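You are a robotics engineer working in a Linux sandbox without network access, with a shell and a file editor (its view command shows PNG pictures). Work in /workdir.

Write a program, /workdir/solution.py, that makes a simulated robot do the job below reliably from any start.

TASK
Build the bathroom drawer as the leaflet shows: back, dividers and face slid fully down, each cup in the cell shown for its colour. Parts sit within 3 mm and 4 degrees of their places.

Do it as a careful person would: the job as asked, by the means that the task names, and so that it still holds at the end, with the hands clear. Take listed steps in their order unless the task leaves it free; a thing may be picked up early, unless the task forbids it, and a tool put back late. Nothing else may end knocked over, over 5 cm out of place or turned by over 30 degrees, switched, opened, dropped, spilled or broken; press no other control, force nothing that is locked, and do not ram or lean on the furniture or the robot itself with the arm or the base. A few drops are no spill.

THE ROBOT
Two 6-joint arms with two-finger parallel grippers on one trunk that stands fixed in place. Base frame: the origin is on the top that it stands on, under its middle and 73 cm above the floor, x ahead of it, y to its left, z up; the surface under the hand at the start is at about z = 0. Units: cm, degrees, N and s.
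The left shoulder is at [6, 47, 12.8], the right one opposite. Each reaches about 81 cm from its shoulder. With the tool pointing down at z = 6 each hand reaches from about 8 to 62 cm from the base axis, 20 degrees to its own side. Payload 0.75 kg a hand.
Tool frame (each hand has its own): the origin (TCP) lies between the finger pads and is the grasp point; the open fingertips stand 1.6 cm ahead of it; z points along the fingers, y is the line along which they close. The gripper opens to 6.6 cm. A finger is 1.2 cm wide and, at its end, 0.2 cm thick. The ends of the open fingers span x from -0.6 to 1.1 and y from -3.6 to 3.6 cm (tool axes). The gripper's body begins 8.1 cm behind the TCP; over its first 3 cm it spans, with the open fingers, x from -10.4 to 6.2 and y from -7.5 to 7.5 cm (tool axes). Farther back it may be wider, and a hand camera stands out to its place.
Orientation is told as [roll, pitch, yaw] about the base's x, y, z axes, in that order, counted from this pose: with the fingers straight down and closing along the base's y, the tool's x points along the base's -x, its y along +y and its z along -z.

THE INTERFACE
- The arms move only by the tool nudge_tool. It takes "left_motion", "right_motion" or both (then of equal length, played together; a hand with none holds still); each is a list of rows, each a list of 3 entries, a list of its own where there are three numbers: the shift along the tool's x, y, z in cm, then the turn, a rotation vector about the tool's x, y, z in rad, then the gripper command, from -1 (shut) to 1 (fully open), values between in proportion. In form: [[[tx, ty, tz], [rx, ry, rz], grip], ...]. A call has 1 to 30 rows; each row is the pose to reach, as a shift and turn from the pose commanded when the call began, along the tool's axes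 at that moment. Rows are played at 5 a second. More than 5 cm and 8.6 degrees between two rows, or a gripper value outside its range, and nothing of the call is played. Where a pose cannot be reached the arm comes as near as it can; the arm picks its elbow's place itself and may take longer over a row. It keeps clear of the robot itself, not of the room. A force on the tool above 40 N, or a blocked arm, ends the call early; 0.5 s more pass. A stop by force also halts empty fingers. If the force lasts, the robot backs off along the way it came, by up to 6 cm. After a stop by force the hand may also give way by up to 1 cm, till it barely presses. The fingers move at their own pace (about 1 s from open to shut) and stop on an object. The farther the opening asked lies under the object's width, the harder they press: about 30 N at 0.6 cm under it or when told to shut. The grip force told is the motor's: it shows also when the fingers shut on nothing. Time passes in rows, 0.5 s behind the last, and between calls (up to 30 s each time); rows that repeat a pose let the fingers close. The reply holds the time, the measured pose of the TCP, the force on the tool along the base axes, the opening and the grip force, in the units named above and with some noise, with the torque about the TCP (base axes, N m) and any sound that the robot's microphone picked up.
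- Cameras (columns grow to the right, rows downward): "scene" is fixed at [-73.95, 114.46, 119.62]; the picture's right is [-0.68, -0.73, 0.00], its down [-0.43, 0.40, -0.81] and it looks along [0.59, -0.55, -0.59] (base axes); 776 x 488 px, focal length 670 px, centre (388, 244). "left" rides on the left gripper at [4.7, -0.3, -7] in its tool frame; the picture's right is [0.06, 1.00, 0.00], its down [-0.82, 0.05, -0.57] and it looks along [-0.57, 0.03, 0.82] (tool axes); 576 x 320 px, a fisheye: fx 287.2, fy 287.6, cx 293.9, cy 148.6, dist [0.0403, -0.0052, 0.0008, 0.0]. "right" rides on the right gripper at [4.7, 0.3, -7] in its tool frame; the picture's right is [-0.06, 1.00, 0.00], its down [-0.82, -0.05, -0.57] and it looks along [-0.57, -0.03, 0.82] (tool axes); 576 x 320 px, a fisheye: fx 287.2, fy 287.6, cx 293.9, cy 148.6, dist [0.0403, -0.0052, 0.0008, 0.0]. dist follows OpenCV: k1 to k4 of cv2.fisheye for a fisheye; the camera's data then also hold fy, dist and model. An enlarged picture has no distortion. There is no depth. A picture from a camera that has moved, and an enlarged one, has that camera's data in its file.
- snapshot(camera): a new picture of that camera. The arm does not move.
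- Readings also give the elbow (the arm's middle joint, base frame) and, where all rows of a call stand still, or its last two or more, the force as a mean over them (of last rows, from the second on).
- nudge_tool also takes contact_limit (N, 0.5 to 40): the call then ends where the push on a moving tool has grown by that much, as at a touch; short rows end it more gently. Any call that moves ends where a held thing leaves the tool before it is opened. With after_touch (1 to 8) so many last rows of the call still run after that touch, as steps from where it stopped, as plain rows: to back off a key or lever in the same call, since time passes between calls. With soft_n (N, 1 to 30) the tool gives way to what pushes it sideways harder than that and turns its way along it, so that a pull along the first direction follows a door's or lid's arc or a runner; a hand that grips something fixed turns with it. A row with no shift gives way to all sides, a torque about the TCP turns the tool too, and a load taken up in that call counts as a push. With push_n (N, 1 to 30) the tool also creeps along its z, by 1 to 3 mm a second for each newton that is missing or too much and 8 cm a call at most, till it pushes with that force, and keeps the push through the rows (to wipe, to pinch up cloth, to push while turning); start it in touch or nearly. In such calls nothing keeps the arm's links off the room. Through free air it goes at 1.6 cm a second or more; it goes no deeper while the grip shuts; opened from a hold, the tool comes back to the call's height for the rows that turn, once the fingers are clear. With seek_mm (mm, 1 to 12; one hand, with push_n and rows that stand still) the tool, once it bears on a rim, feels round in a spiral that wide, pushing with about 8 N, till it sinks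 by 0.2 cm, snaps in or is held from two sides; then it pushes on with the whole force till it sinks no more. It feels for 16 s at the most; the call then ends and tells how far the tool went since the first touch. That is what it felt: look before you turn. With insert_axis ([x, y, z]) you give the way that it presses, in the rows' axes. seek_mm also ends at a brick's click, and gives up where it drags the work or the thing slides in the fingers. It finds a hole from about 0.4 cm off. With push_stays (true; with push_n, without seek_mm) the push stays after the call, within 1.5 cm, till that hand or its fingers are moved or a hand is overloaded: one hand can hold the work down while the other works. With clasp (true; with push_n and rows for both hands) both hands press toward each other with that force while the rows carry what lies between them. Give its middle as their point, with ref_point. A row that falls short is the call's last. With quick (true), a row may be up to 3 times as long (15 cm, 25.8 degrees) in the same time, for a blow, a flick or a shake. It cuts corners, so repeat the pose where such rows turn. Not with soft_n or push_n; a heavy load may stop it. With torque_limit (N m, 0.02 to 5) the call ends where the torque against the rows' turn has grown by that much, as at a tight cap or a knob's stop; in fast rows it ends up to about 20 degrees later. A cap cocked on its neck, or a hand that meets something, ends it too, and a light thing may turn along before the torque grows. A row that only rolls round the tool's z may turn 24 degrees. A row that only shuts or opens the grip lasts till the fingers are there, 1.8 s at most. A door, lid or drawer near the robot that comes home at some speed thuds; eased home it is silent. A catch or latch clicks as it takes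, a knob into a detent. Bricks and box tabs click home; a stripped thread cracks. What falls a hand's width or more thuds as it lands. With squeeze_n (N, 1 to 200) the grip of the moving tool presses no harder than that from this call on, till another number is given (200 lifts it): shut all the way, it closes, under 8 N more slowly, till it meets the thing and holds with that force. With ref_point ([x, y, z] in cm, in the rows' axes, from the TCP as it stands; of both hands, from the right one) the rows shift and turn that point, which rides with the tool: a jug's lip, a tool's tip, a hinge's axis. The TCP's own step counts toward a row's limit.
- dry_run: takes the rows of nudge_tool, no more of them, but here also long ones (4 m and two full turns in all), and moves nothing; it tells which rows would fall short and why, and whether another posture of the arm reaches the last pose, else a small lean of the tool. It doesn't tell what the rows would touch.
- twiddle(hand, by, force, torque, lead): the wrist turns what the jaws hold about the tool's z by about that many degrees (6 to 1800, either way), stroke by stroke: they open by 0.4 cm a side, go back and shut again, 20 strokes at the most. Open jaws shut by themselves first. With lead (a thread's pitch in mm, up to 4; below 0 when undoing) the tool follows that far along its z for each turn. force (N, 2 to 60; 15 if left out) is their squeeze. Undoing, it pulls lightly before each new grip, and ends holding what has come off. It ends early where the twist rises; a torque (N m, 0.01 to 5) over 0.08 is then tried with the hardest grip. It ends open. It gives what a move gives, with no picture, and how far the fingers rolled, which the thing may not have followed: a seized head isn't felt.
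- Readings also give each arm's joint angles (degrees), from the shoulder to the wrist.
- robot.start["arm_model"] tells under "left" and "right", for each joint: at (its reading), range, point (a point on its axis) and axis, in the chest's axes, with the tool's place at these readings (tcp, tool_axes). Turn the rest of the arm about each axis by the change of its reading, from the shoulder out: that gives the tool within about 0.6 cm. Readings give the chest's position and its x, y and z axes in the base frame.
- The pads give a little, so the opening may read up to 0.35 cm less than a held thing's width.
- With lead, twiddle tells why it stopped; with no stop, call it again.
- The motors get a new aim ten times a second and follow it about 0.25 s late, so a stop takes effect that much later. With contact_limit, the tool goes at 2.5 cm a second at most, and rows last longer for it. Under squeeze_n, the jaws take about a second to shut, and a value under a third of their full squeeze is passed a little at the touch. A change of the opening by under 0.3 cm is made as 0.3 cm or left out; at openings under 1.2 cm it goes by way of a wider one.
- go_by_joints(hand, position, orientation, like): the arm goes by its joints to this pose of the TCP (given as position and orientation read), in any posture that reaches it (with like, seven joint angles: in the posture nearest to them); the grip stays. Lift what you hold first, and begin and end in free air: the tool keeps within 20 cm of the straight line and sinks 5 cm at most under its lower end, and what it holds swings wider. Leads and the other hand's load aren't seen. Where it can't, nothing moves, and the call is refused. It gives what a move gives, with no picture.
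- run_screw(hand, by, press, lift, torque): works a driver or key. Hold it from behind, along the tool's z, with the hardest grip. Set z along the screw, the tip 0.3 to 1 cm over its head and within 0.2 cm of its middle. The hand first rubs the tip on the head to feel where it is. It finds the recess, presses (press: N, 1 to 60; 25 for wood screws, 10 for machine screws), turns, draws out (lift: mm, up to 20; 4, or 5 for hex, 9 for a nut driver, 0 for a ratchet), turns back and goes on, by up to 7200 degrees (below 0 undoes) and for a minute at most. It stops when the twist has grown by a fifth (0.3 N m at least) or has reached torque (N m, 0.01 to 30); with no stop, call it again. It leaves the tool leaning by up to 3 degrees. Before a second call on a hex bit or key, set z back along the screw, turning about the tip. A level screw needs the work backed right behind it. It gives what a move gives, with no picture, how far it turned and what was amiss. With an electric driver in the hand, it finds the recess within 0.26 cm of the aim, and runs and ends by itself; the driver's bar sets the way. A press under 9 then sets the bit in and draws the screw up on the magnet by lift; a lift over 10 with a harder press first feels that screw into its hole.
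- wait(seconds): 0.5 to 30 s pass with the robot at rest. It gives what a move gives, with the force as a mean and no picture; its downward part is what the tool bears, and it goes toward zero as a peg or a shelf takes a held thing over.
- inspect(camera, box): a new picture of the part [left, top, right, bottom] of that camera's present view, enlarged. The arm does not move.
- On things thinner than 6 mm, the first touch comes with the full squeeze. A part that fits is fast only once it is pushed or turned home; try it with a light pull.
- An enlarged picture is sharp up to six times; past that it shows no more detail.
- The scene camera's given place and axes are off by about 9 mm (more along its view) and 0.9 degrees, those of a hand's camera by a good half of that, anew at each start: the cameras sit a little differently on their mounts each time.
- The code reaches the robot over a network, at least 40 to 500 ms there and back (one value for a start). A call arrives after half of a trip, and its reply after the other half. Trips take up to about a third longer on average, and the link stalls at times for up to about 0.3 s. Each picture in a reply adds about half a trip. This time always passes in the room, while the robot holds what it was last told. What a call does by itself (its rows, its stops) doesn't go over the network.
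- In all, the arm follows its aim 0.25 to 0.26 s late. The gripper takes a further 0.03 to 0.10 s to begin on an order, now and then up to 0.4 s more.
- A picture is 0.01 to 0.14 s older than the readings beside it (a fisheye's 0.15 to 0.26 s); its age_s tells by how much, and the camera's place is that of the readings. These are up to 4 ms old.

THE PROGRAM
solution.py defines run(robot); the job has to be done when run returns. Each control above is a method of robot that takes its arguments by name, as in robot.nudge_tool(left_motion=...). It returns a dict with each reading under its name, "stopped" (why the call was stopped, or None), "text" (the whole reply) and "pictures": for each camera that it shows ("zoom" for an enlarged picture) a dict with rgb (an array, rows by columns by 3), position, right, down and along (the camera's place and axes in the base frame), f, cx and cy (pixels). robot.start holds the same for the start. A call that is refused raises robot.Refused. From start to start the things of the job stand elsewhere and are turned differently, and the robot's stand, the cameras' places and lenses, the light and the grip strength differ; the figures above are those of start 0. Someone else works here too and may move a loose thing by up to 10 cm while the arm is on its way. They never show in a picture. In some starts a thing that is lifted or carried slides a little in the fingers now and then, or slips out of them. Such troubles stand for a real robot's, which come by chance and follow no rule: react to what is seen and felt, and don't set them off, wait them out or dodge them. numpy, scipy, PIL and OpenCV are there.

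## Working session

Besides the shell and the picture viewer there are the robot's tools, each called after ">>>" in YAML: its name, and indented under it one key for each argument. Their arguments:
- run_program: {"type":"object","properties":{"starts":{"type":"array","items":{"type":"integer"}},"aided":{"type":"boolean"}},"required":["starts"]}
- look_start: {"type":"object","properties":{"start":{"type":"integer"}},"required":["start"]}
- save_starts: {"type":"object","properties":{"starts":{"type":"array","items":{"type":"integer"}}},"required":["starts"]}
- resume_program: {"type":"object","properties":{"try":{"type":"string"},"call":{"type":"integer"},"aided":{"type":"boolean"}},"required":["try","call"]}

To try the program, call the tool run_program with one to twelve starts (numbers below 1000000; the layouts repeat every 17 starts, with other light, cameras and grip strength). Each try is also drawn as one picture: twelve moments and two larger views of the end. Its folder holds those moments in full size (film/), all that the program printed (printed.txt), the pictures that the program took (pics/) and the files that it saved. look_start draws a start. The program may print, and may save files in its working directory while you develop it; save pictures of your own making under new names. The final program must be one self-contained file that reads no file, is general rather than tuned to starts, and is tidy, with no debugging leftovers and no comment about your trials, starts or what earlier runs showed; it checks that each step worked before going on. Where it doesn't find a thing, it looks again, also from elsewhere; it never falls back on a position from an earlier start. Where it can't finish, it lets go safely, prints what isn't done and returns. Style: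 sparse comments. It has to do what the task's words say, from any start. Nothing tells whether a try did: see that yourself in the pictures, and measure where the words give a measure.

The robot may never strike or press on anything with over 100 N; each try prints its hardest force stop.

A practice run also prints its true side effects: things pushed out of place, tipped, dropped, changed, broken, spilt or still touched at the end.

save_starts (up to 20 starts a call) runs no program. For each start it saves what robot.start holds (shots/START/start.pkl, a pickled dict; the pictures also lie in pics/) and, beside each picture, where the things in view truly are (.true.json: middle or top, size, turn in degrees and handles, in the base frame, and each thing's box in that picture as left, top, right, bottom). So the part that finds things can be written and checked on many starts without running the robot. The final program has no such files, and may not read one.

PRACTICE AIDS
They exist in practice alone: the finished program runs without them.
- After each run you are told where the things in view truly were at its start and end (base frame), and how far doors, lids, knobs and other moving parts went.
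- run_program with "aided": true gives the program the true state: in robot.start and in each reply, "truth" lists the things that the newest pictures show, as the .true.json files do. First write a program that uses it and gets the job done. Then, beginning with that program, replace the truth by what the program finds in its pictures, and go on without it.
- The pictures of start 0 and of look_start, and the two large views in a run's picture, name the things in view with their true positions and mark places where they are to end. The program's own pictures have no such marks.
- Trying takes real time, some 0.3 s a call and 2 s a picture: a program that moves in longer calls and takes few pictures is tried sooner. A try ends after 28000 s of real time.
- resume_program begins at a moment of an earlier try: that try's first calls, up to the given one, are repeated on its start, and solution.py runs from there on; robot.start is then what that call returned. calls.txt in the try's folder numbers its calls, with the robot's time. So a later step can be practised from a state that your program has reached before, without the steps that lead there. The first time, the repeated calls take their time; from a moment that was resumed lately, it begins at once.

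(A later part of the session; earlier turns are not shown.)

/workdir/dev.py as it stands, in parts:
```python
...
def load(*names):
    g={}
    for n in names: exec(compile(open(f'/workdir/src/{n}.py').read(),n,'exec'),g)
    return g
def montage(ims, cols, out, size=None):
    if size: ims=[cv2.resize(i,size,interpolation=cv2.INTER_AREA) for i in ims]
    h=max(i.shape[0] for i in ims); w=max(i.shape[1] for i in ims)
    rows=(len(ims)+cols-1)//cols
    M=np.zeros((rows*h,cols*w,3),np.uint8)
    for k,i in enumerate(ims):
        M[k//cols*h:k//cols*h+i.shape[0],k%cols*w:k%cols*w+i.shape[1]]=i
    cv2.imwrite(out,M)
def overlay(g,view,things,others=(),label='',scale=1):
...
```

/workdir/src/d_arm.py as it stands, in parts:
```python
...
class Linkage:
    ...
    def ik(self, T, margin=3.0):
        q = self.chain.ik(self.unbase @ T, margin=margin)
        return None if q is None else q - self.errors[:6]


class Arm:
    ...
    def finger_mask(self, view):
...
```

>>> run_program:
  starts: [1,4,5,6,9,10,11,12,13,14,15,16]

```text
start 1: the program ran to its end; ended at 126 s after 49 calls; force stops 0; side effects: none; picture: runs/008_start1/film.png
truly, at the start (base frame, cm): drawer shell middle [30.1, 4.5, 4.7], turned -11.0 degrees; drawer back middle [31.5, -24.8, 4.4], turned 0.0 degrees; long divider middle [31.5, -16.0, 3.5], turned 0.0 degrees; long divider middle [31.5, -20.3, 3.5], turned 0.0 degrees; short divider middle [33.5, 23.0, 3.5], turned 0.0 degrees; short divider middle [33.5, 27.0, 3.5], turned 0.0 degrees; short divider middle [33.5, 31.0, 3.5], turned 0.0 degrees; square cup middle [19.6, 42.9, 4.3], turned 88.0 degrees; square cup middle [35.3, 38.5, 4.3], turned -90.0 degrees; square cup middle [42.9, 38.5, 4.3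], turned -90.0 degrees; square cup middle [17.0, 24.5, 4.3], turned 39.0 degrees; bathroom drawer face middle [31.6, -41.3, 2.0], turned -10.0 degrees; leaflet middle [56.8, 42.0, 13.3], turned -90.0 degrees; drawer kit board middle [31.5, 4.0, 1.4], turned -90.0 degrees
truly, at the end (base frame, cm): drawer shell middle [30.1, 4.5, 4.7], turned -11.0 degrees; drawer back middle [31.5, -24.8, 4.4], turned 0.0 degrees; long divider middle [31.5, -16.0, 3.5], turned 0.0 degrees; long divider middle [31.5, -20.3, 3.5], turned 0.0 degrees; short divider middle [33.5, 23.0, 3.5], turned 0.0 degrees; short divider middle [33.5, 27.0, 3.5], turned 0.0 degrees; short divider middle [33.5, 31.0, 3.5], turned 0.0 degrees; square cup middle [19.6, 42.9, 4.3], turned 88.0 degrees; square cup middle [35.3, 38.5, 4.3], turned -90.0 degrees; square cup middle [42.9, 38.5, 4.3], turned -90.0 degrees; square cup middle [17.0, 24.5, 4.3], turned 39.0 degrees; bathroom drawer face middle [31.6, -41.3, 2.0], turned -10.0 degrees; leaflet middle [56.8, 42.0, 13.3], turned -90.0 degrees; drawer kit board middle [31.5, 4.0, 1.4], turned -90.0 degrees
fit [0.7  0.65 0.62 0.79 0.61 0.72 0.73 0.8  0.73 0.76 0.71 0.75 0.76 0.74]
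misfit [0.24 0.18 0.16 0.19 0.42 0.25 0.73 0.26 0.72 0.55 0.54 0.52 0.37 0.62 1.08 1.24]
board [31.34  4.01] 0.02 shell [29.96  4.48] -10.9
calls 49 pics 14 real 197 cpu 32

start 4: the program ran to its end; ended at 147 s after 51 calls; force stops 0; side effects: none; picture: runs/008_start4/film.png
truly, at the start (base frame, cm): drawer shell middle [29.7, -4.6, 4.7], turned 21.0 degrees; drawer back middle [31.5, -34.8, 4.4], turned 0.0 degrees; long divider middle [31.5, -26.0, 3.5], turned 0.0 degrees; long divider middle [31.5, -30.3, 3.5], turned 0.0 degrees; short divider middle [33.5, 13.0, 3.5], turned 0.0 degrees; short divider middle [33.5, 17.0, 3.5], turned 0.0 degrees; short divider middle [33.5, 21.0, 3.5], turned 0.0 degrees; square cup middle [20.4, 17.2, 4.3], turned 8.0 degrees; square cup middle [35.3, 28.5, 4.3], turned -90.0 degrees; square cup middle [42.9, 28.5, 4.3], turned -90.0 degrees; square cup middle [19.5, 38.4, 2.5], turned -73.0 degrees; bathroom drawer face middle [31.5, -41.3, 6.0], turned 0.0 degrees; leaflet middle [56.8, 32.0, 13.3], turned -90.0 degrees; drawer kit board middle [31.5, -6.0, 1.4], turned -90.0 degrees
truly, at the end (base frame, cm): drawer shell middle [29.7, -4.6, 4.7], turned 21.0 degrees; drawer back middle [31.5, -34.8, 4.4], turned 0.0 degrees; long divider middle [31.5, -26.0, 3.5], turned 0.0 degrees; long divider middle [31.5, -30.3, 3.5], turned 0.0 degrees; short divider middle [33.5, 13.0, 3.5], turned 0.0 degrees; short divider middle [33.5, 17.0, 3.5], turned 0.0 degrees; short divider middle [33.5, 21.0, 3.5], turned 0.0 degrees; square cup middle [20.4, 17.2, 4.3], turned 8.0 degrees; square cup middle [35.3, 28.5, 4.3], turned -90.0 degrees; square cup middle [42.9, 28.5, 4.3], turned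 -90.0 degrees; square cup middle [19.5, 38.4, 2.5], turned -73.0 degrees; bathroom drawer face middle [31.5, -41.3, 6.0], turned 0.0 degrees; leaflet middle [56.8, 32.0, 13.3], turned -90.0 degrees; drawer kit board middle [31.5, -6.0, 1.4], turned -90.0 degrees
fit [0.72 0.67 0.69 0.61 0.76 0.63 0.67 0.67 0.61 0.74 0.67 0.7  0.59 0.64]
misfit [0.47 0.69 0.31 0.36 0.23 0.55 1.66 0.42 0.55 0.54 0.45 0.44 1.01 0.7  1.19 0.67]
board [31.39 -5.96] 0.27 shell [29.38 -4.08] -159.2
calls 51 pics 14 real 229 cpu 35

start 5: the program ran to its end; ended at 137 s after 49 calls; force stops 0; side effects: none; picture: runs/008_start5/film.png
truly, at the start (base frame, cm): drawer shell middle [36.2, 7.9, 4.7], turned -4.0 degrees; drawer back middle [31.5, -24.8, 4.4], turned 0.0 degrees; long divider middle [31.5, -16.0, 3.5], turned 0.0 degrees; long divider middle [31.5, -20.3, 3.5], turned 0.0 degrees; short divider middle [33.5, 23.0, 3.5], turned 0.0 degrees; short divider middle [33.5, 27.0, 3.5], turned 0.0 degrees; short divider middle [33.5, 31.0, 3.5], turned 0.0 degrees; square cup middle [13.9, 31.4, 3.7], turned -81.0 degrees; square cup middle [14.6, 22.6, 3.9], turned -20.0 degrees; square cup middle [42.9, 38.5, 4.3], turned -90.0 degrees; square cup middle [33.5, 37.7, 4.3], turned -157.0 degrees; bathroom drawer face middle [31.5, -31.3, 6.0], turned 0.0 degrees; leaflet middle [56.8, 42.0, 13.3], turned -90.0 degrees; drawer kit board middle [31.5, 4.0, 1.4], turned -90.0 degrees
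truly, at the end (base frame, cm): drawer shell middle [36.2, 7.9, 4.7], turned -4.0 degrees; drawer back middle [31.5, -24.8, 4.4], turned 0.0 degrees; long divider middle [31.5, -16.0, 3.5], turned 0.0 degrees; long divider middle [31.5, -20.3, 3.5], turned 0.0 degrees; short divider middle [33.5, 23.0, 3.5], turned 0.0 degrees; short divider middle [33.5, 27.0, 3.5], turned 0.0 degrees; short divider middle [33.5, 31.0, 3.5], turned 0.0 degrees; square cup middle [13.9, 31.4, 3.7], turned -81.0 degrees; square cup middle [14.6, 22.6, 3.9], turned -20.0 degrees; square cup middle [42.9, 38.5, 4.3], turned -90.0 degrees; square cup middle [33.5, 37.7, 4.3], turned -157.0 degrees; bathroom drawer face middle [31.5, -31.3, 6.0], turned 0.0 degrees; leaflet middle [56.8, 42.0, 13.3], turned -90.0 degrees; drawer kit board middle [31.5, 4.0, 1.4], turned -90.0 degrees
fit [0.76 0.79 0.86 0.83 0.78 0.79 0.79 0.8  0.77 0.77 0.75 0.78 0.85 0.75]
misfit [0.4  0.46 0.48 0.52 0.56 0.67 0.43 0.35 0.53 0.36 0.47 1.55 0.53 0.38 1.38 1.38]
board [31.8   4.44] 0.46 shell [36.49  8.35] -3.5
calls 49 pics 14 real 208 cpu 33

start 6: the program ran to its end; ended at 148 s after 51 calls; force stops 0; side effects: none; picture: runs/008_start6/film.png
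truly, at the start (base frame, cm): drawer shell middle [36.5, -8.9, 4.7], turned -95.0 degrees; drawer back middle [31.5, -34.8, 4.4], turned 0.0 degrees; long divider middle [31.5, -26.0, 3.5], turned 0.0 degrees; long divider middle [31.5, -30.3, 3.5], turned 0.0 degrees; short divider middle [33.5, 13.0, 3.5], turned 0.0 degrees; short divider middle [33.5, 17.0, 3.5], turned 0.0 degrees; short divider middle [33.5, 21.0, 3.5], turned 0.0 degrees; square cup middle [18.4, 7.4, 4.3], turned 14.0 degrees; square cup middle [11.8, 17.1, 2.5], turned 14.0 degrees; square cup middle [42.9, 28.5, 4.3], turned -90.0 degrees; square cup middle [20.4, 30.5, 4.3], turned 12.0 degrees; bathroom drawer face middle [31.5, -41.3, 6.0], turned 0.0 degrees; drawer kit board middle [31.5, -6.0, 1.4], turned -90.0 degrees; leaflet middle [56.8, 32.0, 13.3], turned -90.0 degrees
truly, at the end (base frame, cm): drawer shell middle [36.5, -8.9, 4.7], turned -95.0 degrees; drawer back middle [31.5, -34.8, 4.4], turned 0.0 degrees; long divider middle [31.5, -26.0, 3.5], turned 0.0 degrees; long divider middle [31.5, -30.3, 3.5], turned 0.0 degrees; short divider middle [33.5, 13.0, 3.5], turned 0.0 degrees; short divider middle [33.5, 17.0, 3.5], turned 0.0 degrees; short divider middle [33.5, 21.0, 3.5], turned 0.0 degrees; square cup middle [18.4, 7.4, 4.3], turned 14.0 degrees; square cup middle [11.8, 17.1, 2.5], turned 14.0 degrees; square cup middle [42.9, 28.5, 4.3], turned -90.0 degrees; square cup middle [20.4, 30.5, 4.3], turned 12.0 degrees; bathroom drawer face middle [31.5, -41.3, 6.0], turned 0.0 degrees; leaflet middle [56.8, 32.0, 13.3], turned -90.0 degrees; drawer kit board middle [31.5, -6.0, 1.4], turned -90.0 degrees
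fit [0.77 0.77 0.82 0.83 0.83 0.77 0.78 0.74 0.7  0.75 0.74 0.65 0.72 0.72]
misfit [0.57 1.74 0.52 0.31 0.41 0.67 0.33 0.42 0.17 0.76 0.36 0.46 0.2  0.25 0.69 0.53]
board [31.28 -5.79] -0.05 shell [36.26 -8.7 ] -95.4
calls 51 pics 14 real 208 cpu 32

start 9: the program ran to its end; ended at 127 s after 49 calls; force stops 0; side effects: none; picture: runs/008_start9/film.png
truly, at the start (base frame, cm): drawer shell middle [22.6, 3.4, 4.7], turned 118.0 degrees; drawer back middle [31.5, -24.8, 4.4], turned 0.0 degrees; long divider middle [31.5, -16.0, 3.5], turned 0.0 degrees; long divider middle [31.5, -20.3, 3.5], turned 0.0 degrees; short divider middle [33.5, 23.0, 3.5], turned 0.0 degrees; short divider middle [33.5, 27.0, 3.5], turned 0.0 degrees; short divider middle [33.5, 31.0, 3.5], turned 0.0 degrees; square cup middle [18.2, 38.5, 4.3], turned -138.0 degrees; square cup middle [17.4, 27.7, 4.3], turned -129.0 degrees; square cup middle [35.4, 40.9, 4.3], turned -64.0 degrees; square cup middle [27.7, 38.5, 4.3], turned -90.0 degrees; bathroom drawer face middle [27.1, -34.5, 6.0], turned 2.0 degrees; leaflet middle [56.8, 42.0, 13.3], turned -90.0 degrees
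truly, at the end (base frame, cm): drawer shell middle [22.6, 3.4, 4.7], turned 118.0 degrees; drawer back middle [31.5, -24.8, 4.4], turned 0.0 degrees; long divider middle [31.5, -16.0, 3.5], turned 0.0 degrees; long divider middle [31.5, -20.3, 3.5], turned 0.0 degrees; short divider middle [33.5, 23.0, 3.5], turned 0.0 degrees; short divider middle [33.5, 27.0, 3.5], turned 0.0 degrees; short divider middle [33.5, 31.0, 3.5], turned 0.0 degrees; square cup middle [18.2, 38.5, 4.3], turned -138.0 degrees; square cup middle [17.4, 27.7, 4.3], turned -129.0 degrees; square cup middle [35.4, 40.9, 4.3], turned -64.0 degrees; square cup middle [27.7, 38.5, 4.3], turned -90.0 degrees; bathroom drawer face middle [27.1, -34.5, 6.0], turned 2.0 degrees; leaflet middle [56.8, 42.0, 13.3], turned -90.0 degrees; drawer kit board middle [31.5, 4.0, 1.4], turned -90.0 degrees
fit [0.66 0.62 0.58 0.73 0.57 0.7  0.66 0.66 0.72 0.79 0.58 0.74 0.65 0.7 ]
misfit [0.48 1.99 0.23 0.78 0.6  1.04 0.44 0.33 0.32 0.45 0.54 0.55 0.51 0.42 0.71 0.99]
board [31.41  3.99] -0.57 shell [22.32  3.91] 117.9
calls 49 pics 14 real 214 cpu 35

start 10: the program ran to its end; ended at 139 s after 49 calls; force stops 0; side effects: none; picture: runs/008_start10/film.png
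truly, at the start (base frame, cm): drawer shell middle [38.2, 2.2, 4.7], turned -81.0 degrees; drawer back middle [31.5, -24.8, 4.4], turned 0.0 degrees; long divider middle [31.5, -16.0, 3.5], turned 0.0 degrees; long divider middle [31.5, -20.3, 3.5], turned 0.0 degrees; short divider middle [33.5, 23.0, 3.5], turned 0.0 degrees; short divider middle [33.5, 27.0, 3.5], turned 0.0 degrees; short divider middle [33.5, 31.0, 3.5], turned 0.0 degrees; square cup middle [14.1, 12.3, 3.8], turned -13.0 degrees; square cup middle [34.0, 37.9, 4.3], turned -62.0 degrees; square cup middle [42.8, 48.5, 2.5], turned 174.0 degrees; square cup middle [23.6, 40.6, 4.3], turned -49.0 degrees; bathroom drawer face middle [31.5, -31.3, 6.0], turned 0.0 degrees; drawer kit board middle [31.5, 4.0, 1.4], turned -90.0 degrees; leaflet middle [56.8, 42.0, 13.3], turned -90.0 degrees
truly, at the end (base frame, cm): drawer shell middle [38.2, 2.2, 4.7], turned -81.0 degrees; drawer back middle [31.5, -24.8, 4.4], turned 0.0 degrees; long divider middle [31.5, -16.0, 3.5], turned 0.0 degrees; long divider middle [31.5, -20.3, 3.5], turned 0.0 degrees; short divider middle [33.5, 23.0, 3.5], turned 0.0 degrees; short divider middle [33.5, 27.0, 3.5], turned 0.0 degrees; short divider middle [33.5, 31.0, 3.5], turned 0.0 degrees; square cup middle [14.1, 12.3, 3.8], turned -13.0 degrees; square cup middle [34.0, 37.9, 4.3], turned -62.0 degrees; square cup middle [42.8, 48.5, 2.5], turned 174.0 degrees; square cup middle [23.6, 40.6, 4.3], turned -49.0 degrees; bathroom drawer face middle [31.5, -31.3, 6.0], turned 0.0 degrees; leaflet middle [56.8, 42.0, 13.3], turned -90.0 degrees; drawer kit board middle [31.5, 4.0, 1.4], turned -90.0 degrees
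fit [0.75 0.72 0.83 0.61 0.76 0.7  0.74 0.72 0.73 0.75 0.69 0.8  0.71 0.7 ]
misfit [0.47 0.35 0.6  4.71 0.79 0.66 0.53 0.34 0.65 0.7  0.39 0.3  0.39 1.74 0.76 0.7 ]
board [32.01  4.03] 0.22 shell [38.62  2.74] -81.1
calls 49 pics 14 real 220 cpu 34

start 11: the program ran to its end; ended at 139 s after 49 calls; force stops 0; side effects: none; picture: runs/008_start11/film.png
truly, at the start (base frame, cm): drawer shell middle [33.6, 4.0, 4.7], turned -90.0 degrees; drawer back middle [31.5, -24.8, 4.4], turned 0.0 degrees; long divider middle [31.5, -16.0, 3.5], turned 0.0 degrees; long divider middle [31.5, -20.3, 3.5], turned 0.0 degrees; short divider middle [33.5, 23.0, 3.5], turned 0.0 degrees; short divider middle [33.5, 27.0, 3.5], turned 0.0 degrees; short divider middle [33.5, 31.0, 3.5], turned 0.0 degrees; square cup middle [14.3, 10.7, 3.8], turned -77.0 degrees; square cup middle [35.3, 38.5, 4.3], turned -90.0 degrees; square cup middle [42.9, 38.5, 4.3], turned -90.0 degrees; square cup middle [26.3, 48.4, 2.5], turned -75.0 degrees; bathroom drawer face middle [31.5, -31.3, 6.0], turned 0.0 degrees; drawer kit board middle [31.5, 4.0, 1.4], turned -90.0 degrees; leaflet middle [56.8, 42.0, 13.3], turned -90.0 degrees
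truly, at the end (base frame, cm): drawer shell middle [33.6, 4.0, 4.7], turned -90.0 degrees; drawer back middle [31.5, -24.8, 4.4], turned 0.0 degrees; long divider middle [31.5, -16.0, 3.5], turned 0.0 degrees; long divider middle [31.5, -20.3, 3.5], turned 0.0 degrees; short divider middle [33.5, 23.0, 3.5], turned 0.0 degrees; short divider middle [33.5, 27.0, 3.5], turned 0.0 degrees; short divider middle [33.5, 31.0, 3.5], turned 0.0 degrees; square cup middle [14.3, 10.7, 3.8], turned -77.0 degrees; square cup middle [35.3, 38.5, 4.3], turned -90.0 degrees; square cup middle [42.9, 38.5, 4.3], turned -90.0 degrees; square cup middle [26.3, 48.4, 2.5], turned -75.0 degrees; bathroom drawer face middle [31.5, -31.3, 6.0], turned 0.0 degrees; leaflet middle [56.8, 42.0, 13.3], turned -90.0 degrees; drawer kit board middle [31.5, 4.0, 1.4], turned -90.0 degrees
fit [0.68 0.76 0.79 0.79 0.77 0.74 0.78 0.8  0.82 0.83 0.81 0.8  0.8  0.81]
misfit [0.56 0.77 0.3  0.7  0.51 0.88 0.48 0.37 0.57 1.33 0.34 0.38 0.77 0.38 1.07 0.76]
board [31.39  4.54] 0.61 shell [33.47  4.56] -89.4
calls 49 pics 14 real 224 cpu 36

start 12: the program ran to its end; ended at 134 s after 49 calls; force stops 0; side effects: none; picture: runs/008_start12/film.png
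truly, at the start (base frame, cm): drawer shell middle [25.4, -6.7, 4.7], turned -86.0 degrees; drawer back middle [31.3, -34.3, 4.4], turned 0.0 degrees; long divider middle [31.3, -25.5, 3.5], turned 0.0 degrees; long divider middle [31.3, -29.8, 3.5], turned 0.0 degrees; short divider middle [33.3, 13.5, 3.5], turned 0.0 degrees; short divider middle [33.3, 17.5, 3.5], turned 0.0 degrees; short divider middle [33.4, 21.5, 3.5], turned 0.0 degrees; square cup middle [18.3, 38.6, 2.5], turned 73.0 degrees; square cup middle [17.9, 19.2, 4.3], turned -114.0 degrees; square cup middle [34.8, 26.5, 4.3], turned -17.0 degrees; square cup middle [27.6, 29.0, 4.3], turned -90.0 degrees; bathroom drawer face middle [31.3, -40.7, 6.0], turned 0.0 degrees; drawer kit board middle [31.3, -5.5, 1.4], turned -90.0 degrees; leaflet middle [56.8, 32.0, 13.3], turned -90.0 degrees
truly, at the end (base frame, cm): drawer shell middle [25.4, -6.7, 4.7], turned -86.0 degrees; drawer back middle [31.3, -34.3, 4.4], turned 0.0 degrees; long divider middle [31.3, -25.5, 3.5], turned 0.0 degrees; long divider middle [31.3, -29.8, 3.5], turned 0.0 degrees; short divider middle [33.3, 13.5, 3.5], turned 0.0 degrees; short divider middle [33.3, 17.5, 3.5], turned 0.0 degrees; short divider middle [33.4, 21.5, 3.5], turned 0.0 degrees; square cup middle [18.3, 38.6, 2.5], turned 73.0 degrees; square cup middle [17.9, 19.2, 4.3], turned -114.0 degrees; square cup middle [34.8, 26.5, 4.3], turned -17.0 degrees; square cup middle [27.6, 29.0, 4.3], turned -90.0 degrees; bathroom drawer face middle [31.3, -40.7, 6.0], turned 0.0 degrees; leaflet middle [56.8, 32.0, 13.3], turned -90.0 degrees; drawer kit board middle [31.3, -5.5, 1.4], turned -90.0 degrees
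fit [0.78 0.79 0.8  0.84 0.79 0.76 0.85 0.8  0.76 0.79 0.77 0.79 0.79 0.78]
misfit [0.42 0.25 0.38 0.24 0.36 0.61 0.25 0.63 0.78 0.88 0.64 0.53 0.77 0.42 1.23 1.19]
board [31.43 -5.38] 0.14 shell [25.5 -6.6] -86.3
calls 49 pics 14 real 227 cpu 39

start 13: the program ran to its end; ended at 133 s after 51 calls; force stops 0; side effects: none; picture: runs/008_start13/film.png
truly, at the start (base frame, cm): drawer shell middle [31.0, 1.7, 4.7], turned -18.0 degrees; drawer back middle [30.4, -24.7, 4.4], turned -1.0 degrees; long divider middle [30.5, -15.9, 3.5], turned -1.0 degrees; long divider middle [30.5, -20.2, 3.5], turned -1.0 degrees; short divider middle [33.2, 23.1, 3.5], turned -1.0 degrees; short divider middle [33.2, 27.1, 3.5], turned -1.0 degrees; short divider middle [33.3, 31.1, 3.5], turned -1.0 degrees; square cup middle [22.9, 41.2, 4.3], turned 56.0 degrees; square cup middle [34.6, 42.6, 4.3], turned -79.0 degrees; square cup middle [42.8, 38.4, 4.3], turned -91.0 degrees; square cup middle [16.3, 22.5, 4.3], turned 165.0 degrees; bathroom drawer face middle [25.8, -40.9, 2.3], turned -40.0 degrees; drawer kit board middle [30.9, 4.1, 1.4], turned -91.0 degrees; leaflet middle [56.8, 42.0, 13.3], turned -90.0 degrees
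truly, at the end (base frame, cm): drawer shell middle [31.0, 1.7, 4.7], turned -18.0 degrees; drawer back middle [30.4, -24.7, 4.4], turned -1.0 degrees; long divider middle [30.5, -15.9, 3.5], turned -1.0 degrees; long divider middle [30.5, -20.2, 3.5], turned -1.0 degrees; short divider middle [33.2, 23.1, 3.5], turned -1.0 degrees; short divider middle [33.2, 27.1, 3.5], turned -1.0 degrees; short divider middle [33.3, 31.1, 3.5], turned -1.0 degrees; square cup middle [22.9, 41.2, 4.3], turned 56.0 degrees; square cup middle [34.6, 42.6, 4.3], turned -79.0 degrees; square cup middle [42.8, 38.4, 4.3], turned -91.0 degrees; square cup middle [16.3, 22.5, 4.3], turned 165.0 degrees; bathroom drawer face middle [25.8, -40.9, 2.3], turned -40.0 degrees; leaflet middle [56.8, 42.0, 13.3], turned -90.0 degrees; drawer kit board middle [30.9, 4.1, 1.4], turned -91.0 degrees
fit [0.74 0.69 0.62 0.81 0.67 0.77 0.73 0.77 0.75 0.69 0.75 0.66 0.73 0.79]
misfit [0.57 0.26 0.21 0.3  0.21 0.31 0.9  0.6  0.38 0.4  0.14 0.38 0.45 0.29 1.2  0.93]
board [30.94  4.11] -0.78 shell [31.13  1.66] -17.6
calls 51 pics 14 real 215 cpu 33

start 14: the program ran to its end; ended at 146 s after 49 calls; force stops 0; side effects: none; picture: runs/008_start14/film.png
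truly, at the start (base frame, cm): drawer shell middle [33.6, 7.2, 4.7], turned 94.0 degrees; drawer back middle [31.5, -24.8, 4.4], turned 0.0 degrees; long divider middle [31.5, -16.0, 3.5], turned 0.0 degrees; long divider middle [31.5, -20.3, 3.5], turned 0.0 degrees; short divider middle [33.5, 23.0, 3.5], turned 0.0 degrees; short divider middle [33.5, 27.0, 3.5], turned 0.0 degrees; short divider middle [33.5, 31.0, 3.5], turned 0.0 degrees; square cup middle [14.1, 27.3, 3.7], turned -97.0 degrees; square cup middle [19.2, 41.7, 4.3], turned -15.0 degrees; square cup middle [42.9, 38.5, 4.3], turned -90.0 degrees; square cup middle [26.5, 41.2, 4.3], turned -91.0 degrees; bathroom drawer face middle [31.5, -31.3, 6.0], turned 0.0 degrees; drawer kit board middle [31.5, 4.0, 1.4], turned -90.0 degrees; leaflet middle [56.8, 42.0, 13.3], turned -90.0 degrees
truly, at the end (base frame, cm): drawer shell middle [33.6, 7.2, 4.7], turned 94.0 degrees; drawer back middle [31.5, -24.8, 4.4], turned 0.0 degrees; long divider middle [31.5, -16.0, 3.5], turned 0.0 degrees; long divider middle [31.5, -20.3, 3.5], turned 0.0 degrees; short divider middle [33.5, 23.0, 3.5], turned 0.0 degrees; short divider middle [33.5, 27.0, 3.5], turned 0.0 degrees; short divider middle [33.5, 31.0, 3.5], turned 0.0 degrees; square cup middle [14.1, 27.3, 3.7], turned -97.0 degrees; square cup middle [19.2, 41.7, 4.3], turned -15.0 degrees; square cup middle [42.9, 38.5, 4.3], turned -90.0 degrees; square cup middle [26.5, 41.2, 4.3], turned -91.0 degrees; bathroom drawer face middle [31.5, -31.3, 6.0], turned 0.0 degrees; leaflet middle [56.8, 42.0, 13.3], turned -90.0 degrees; drawer kit board middle [31.5, 4.0, 1.4], turned -90.0 degrees
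fit [0.65 0.71 0.79 0.63 0.71 0.67 0.69 0.69 0.76 0.77 0.56 0.78 0.7  0.69]
misfit [ 0.46  0.5   0.25  0.43  0.88  0.51  0.32  0.62  0.7   0.43 10.26  0.54  0.58  0.62  1.31  1.3 ]
board [31.43  4.34] 0.63 shell [33.49  8.07] 95.0
calls 49 pics 14 real 222 cpu 38

start 15: the program ran to its end; ended at 133 s after 49 calls; force stops 0; side effects: none; picture: runs/008_start15/film.png
truly, at the start (base frame, cm): drawer shell middle [19.1, -2.0, 4.7], turned 98.0 degrees; drawer back middle [29.7, -28.7, 4.4], turned 0.0 degrees; long divider middle [29.6, -19.9, 3.5], turned 0.0 degrees; long divider middle [29.6, -24.2, 3.5], turned 0.0 degrees; short divider middle [31.4, 19.1, 3.5], turned 0.0 degrees; short divider middle [31.4, 23.1, 3.5], turned 0.0 degrees; short divider middle [31.4, 27.1, 3.5], turned 0.0 degrees; square cup middle [22.1, 37.4, 4.3], turned 70.0 degrees; square cup middle [30.5, 38.4, 4.3], turned 45.0 degrees; square cup middle [40.7, 34.6, 4.3], turned -90.0 degrees; square cup middle [17.5, 20.2, 4.3], turned -146.0 degrees; bathroom drawer face middle [29.7, -35.2, 6.0], turned 0.0 degrees; drawer kit board middle [29.5, 0.1, 1.4], turned -90.0 degrees; leaflet middle [56.8, 37.0, 13.3], turned -90.0 degrees
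truly, at the end (base frame, cm): drawer shell middle [19.1, -2.0, 4.7], turned 98.0 degrees; drawer back middle [29.7, -28.7, 4.4], turned 0.0 degrees; long divider middle [29.6, -19.9, 3.5], turned 0.0 degrees; long divider middle [29.6, -24.2, 3.5], turned 0.0 degrees; short divider middle [31.4, 19.1, 3.5], turned 0.0 degrees; short divider middle [31.4, 23.1, 3.5], turned 0.0 degrees; short divider middle [31.4, 27.1, 3.5], turned 0.0 degrees; square cup middle [22.1, 37.4, 4.3], turned 70.0 degrees; square cup middle [30.5, 38.4, 4.3], turned 45.0 degrees; square cup middle [40.7, 34.6, 4.3], turned -90.0 degrees; square cup middle [17.5, 20.2, 4.3], turned -146.0 degrees; bathroom drawer face middle [29.7, -35.2, 6.0], turned 0.0 degrees; leaflet middle [56.8, 37.0, 13.3], turned -90.0 degrees
fit [0.73 0.8  0.79 0.8  0.76 0.81 0.79 0.79 0.78 0.74 0.82 0.78 0.79 0.78]
misfit [0.41 0.32 0.51 0.39 0.22 0.76 0.67 0.53 0.71 0.23 0.26 0.48 0.47 0.42 1.08 1.01]
board [29.99  0.23] 0.35 shell [19.54 -1.84] 98.0
calls 49 pics 14 real 227 cpu 40

start 16: the program ran to its end; ended at 141 s after 52 calls; force stops 0; side effects: none; picture: runs/008_start16/film.png
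truly, at the start (base frame, cm): drawer shell middle [24.9, -7.4, 4.7], turned 158.0 degrees; drawer back middle [31.5, -34.8, 4.4], turned 0.0 degrees; long divider middle [31.5, -26.0, 3.5], turned 0.0 degrees; long divider middle [31.5, -30.3, 3.5], turned 0.0 degrees; short divider middle [33.5, 13.0, 3.5], turned 0.0 degrees; short divider middle [33.5, 17.0, 3.5], turned 0.0 degrees; short divider middle [33.5, 21.0, 3.5], turned 0.0 degrees; square cup middle [19.9, 31.4, 4.3], turned 145.0 degrees; square cup middle [30.0, 28.9, 4.3], turned -128.0 degrees; square cup middle [40.3, 27.4, 4.3], turned -118.0 degrees; square cup middle [17.2, 15.9, 4.3], turned -73.0 degrees; bathroom drawer face middle [32.5, -43.2, 6.0], turned 172.0 degrees; drawer kit board middle [31.5, -6.0, 1.4], turned -90.0 degrees; leaflet middle [56.8, 32.0, 13.3], turned -90.0 degrees
truly, at the end (base frame, cm): drawer shell middle [24.9, -7.4, 4.7], turned 158.0 degrees; drawer back middle [31.5, -34.8, 4.4], turned 0.0 degrees; long divider middle [31.5, -26.0, 3.5], turned 0.0 degrees; long divider middle [31.5, -30.3, 3.5], turned 0.0 degrees; short divider middle [33.5, 13.0, 3.5], turned 0.0 degrees; short divider middle [33.5, 17.0, 3.5], turned 0.0 degrees; short divider middle [33.5, 21.0, 3.5], turned 0.0 degrees; square cup middle [19.9, 31.4, 4.3], turned 145.0 degrees; square cup middle [30.0, 28.9, 4.3], turned -128.0 degrees; square cup middle [40.3, 27.4, 4.3], turned -118.0 degrees; square cup middle [17.2, 15.9, 4.3], turned -73.0 degrees; bathroom drawer face middle [32.5, -43.2, 6.0], turned 172.0 degrees; leaflet middle [56.8, 32.0, 13.3], turned -90.0 degrees; drawer kit board middle [31.5, -6.0, 1.4], turned -90.0 degrees
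fit [0.71 0.64 0.6  0.84 0.63 0.69 0.67 0.75 0.72 0.76 0.71 0.66 0.72 0.74]
misfit [0.66 0.17 0.55 0.32 0.37 0.38 0.36 0.32 0.43 0.57 0.36 0.7  0.6  0.36 0.58 0.91]
board [32.18 -5.7 ] 0.23 shell [25.54 -7.09] 158.0
calls 52 pics 14 real 221 cpu 37
```

```bash
cd /workdir && cat >> dev.py <<'E'
def allsrc(): return load(*[p.split('/')[-1][:-3] for p in sorted(glob.glob('/workdir/src/*.py'))])
def decode(p):
    p=dict(p); p['rgb']=cv2.imdecode(p['rgb'],1); return p
def scene_from(g,run):
    start,log,X=pickle.load(open(f'/workdir/runs/{run}/rec.pkl','rb'))
    class R: pass
    R.start=start; s=g['Scene'](R); arms={a.side:a for a in s.arms}
    for a in s.arms: a.linkage=g['Linkage'](a.given,a.linkage.given_mount,X['errors'][a.side]); a.q=a.linkage.ik(g['pose']([24,34*np.sign(a.given.shoulder[1]),30],g['DOWN']))
    B={'board':'BOARD','back':'BACK','long divider':'LONG','short divider':'SHORT','face':'FACE','shell':'SHELL','leaflet':'LEAFLET'}
    s.things=[g['Thing'](g[B.get(n,'CUP')],T,n) for n,T in X['things']]; s.board=s.things[0]; s.shell=[t for t in s.things if t.name=='shell'][0]
    pics=[c[2]['pictures']['zoom'] for c in log if c[0]=='inspect']
    for side,read,T,q,others in X['views']:
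        p=[p for p in pics if np.abs(p['position']-read[:3,3]).max()<1e-6][0]
        v=g['View'](decode(p)); v.T=T; v.q=q; v.arm=arms[side]; v.blocked=v.arm.finger_mask(v); v.others=[g['lump'](b,T) for b,T in others]; s.views.append(v)
    s.mounts={a:(a.linkage.mount,g['whitener'](np.zeros((6,6)),.05,.3)) for a in s.arms}
    return s
def truth_of(g,s,st):
    tr=json.load(open(f'/workdir/shots/{st%17}/pics/000_scene.true.json'))['things']
    b=[o for o in tr if 'board' in o['name']]; b=b[0] if b else dict(centre=[31.5,4],yaw=-90)
    F=s.board.T@g['inv'](g['pose']([*b['centre'][:2],0],g['rz'](b['yaw']+90)))
    return [(o['name'],g['apply'](F,o['centre']),o['yaw'],o['tilt']) for o in tr]
SURVEYS={int(r.split('start')[1]):r.split('/')[-1] for r in sorted(glob.glob('/workdir/runs/00[78]_*'))}
E
cat > exp/t1.py <<'E'
import sys; sys.path[:0]=['/workdir']
from dev import *
g=allsrc(); globals().update({k:v for k,v in g.items() if not k.startswith('__')})
s=scene_from(g,SURVEYS[int(sys.argv[1])])
ims=[]
for v in s.views:
    im=overlay(g,v,s.things,s.things+v.others); im[v.blocked]=im[v.blocked]//2+[60,0,0]; ims.append(im)
montage(ims,5,'view/m.png',(380,380))
E
python exp/t1.py 10
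```

```text
(no output)
```

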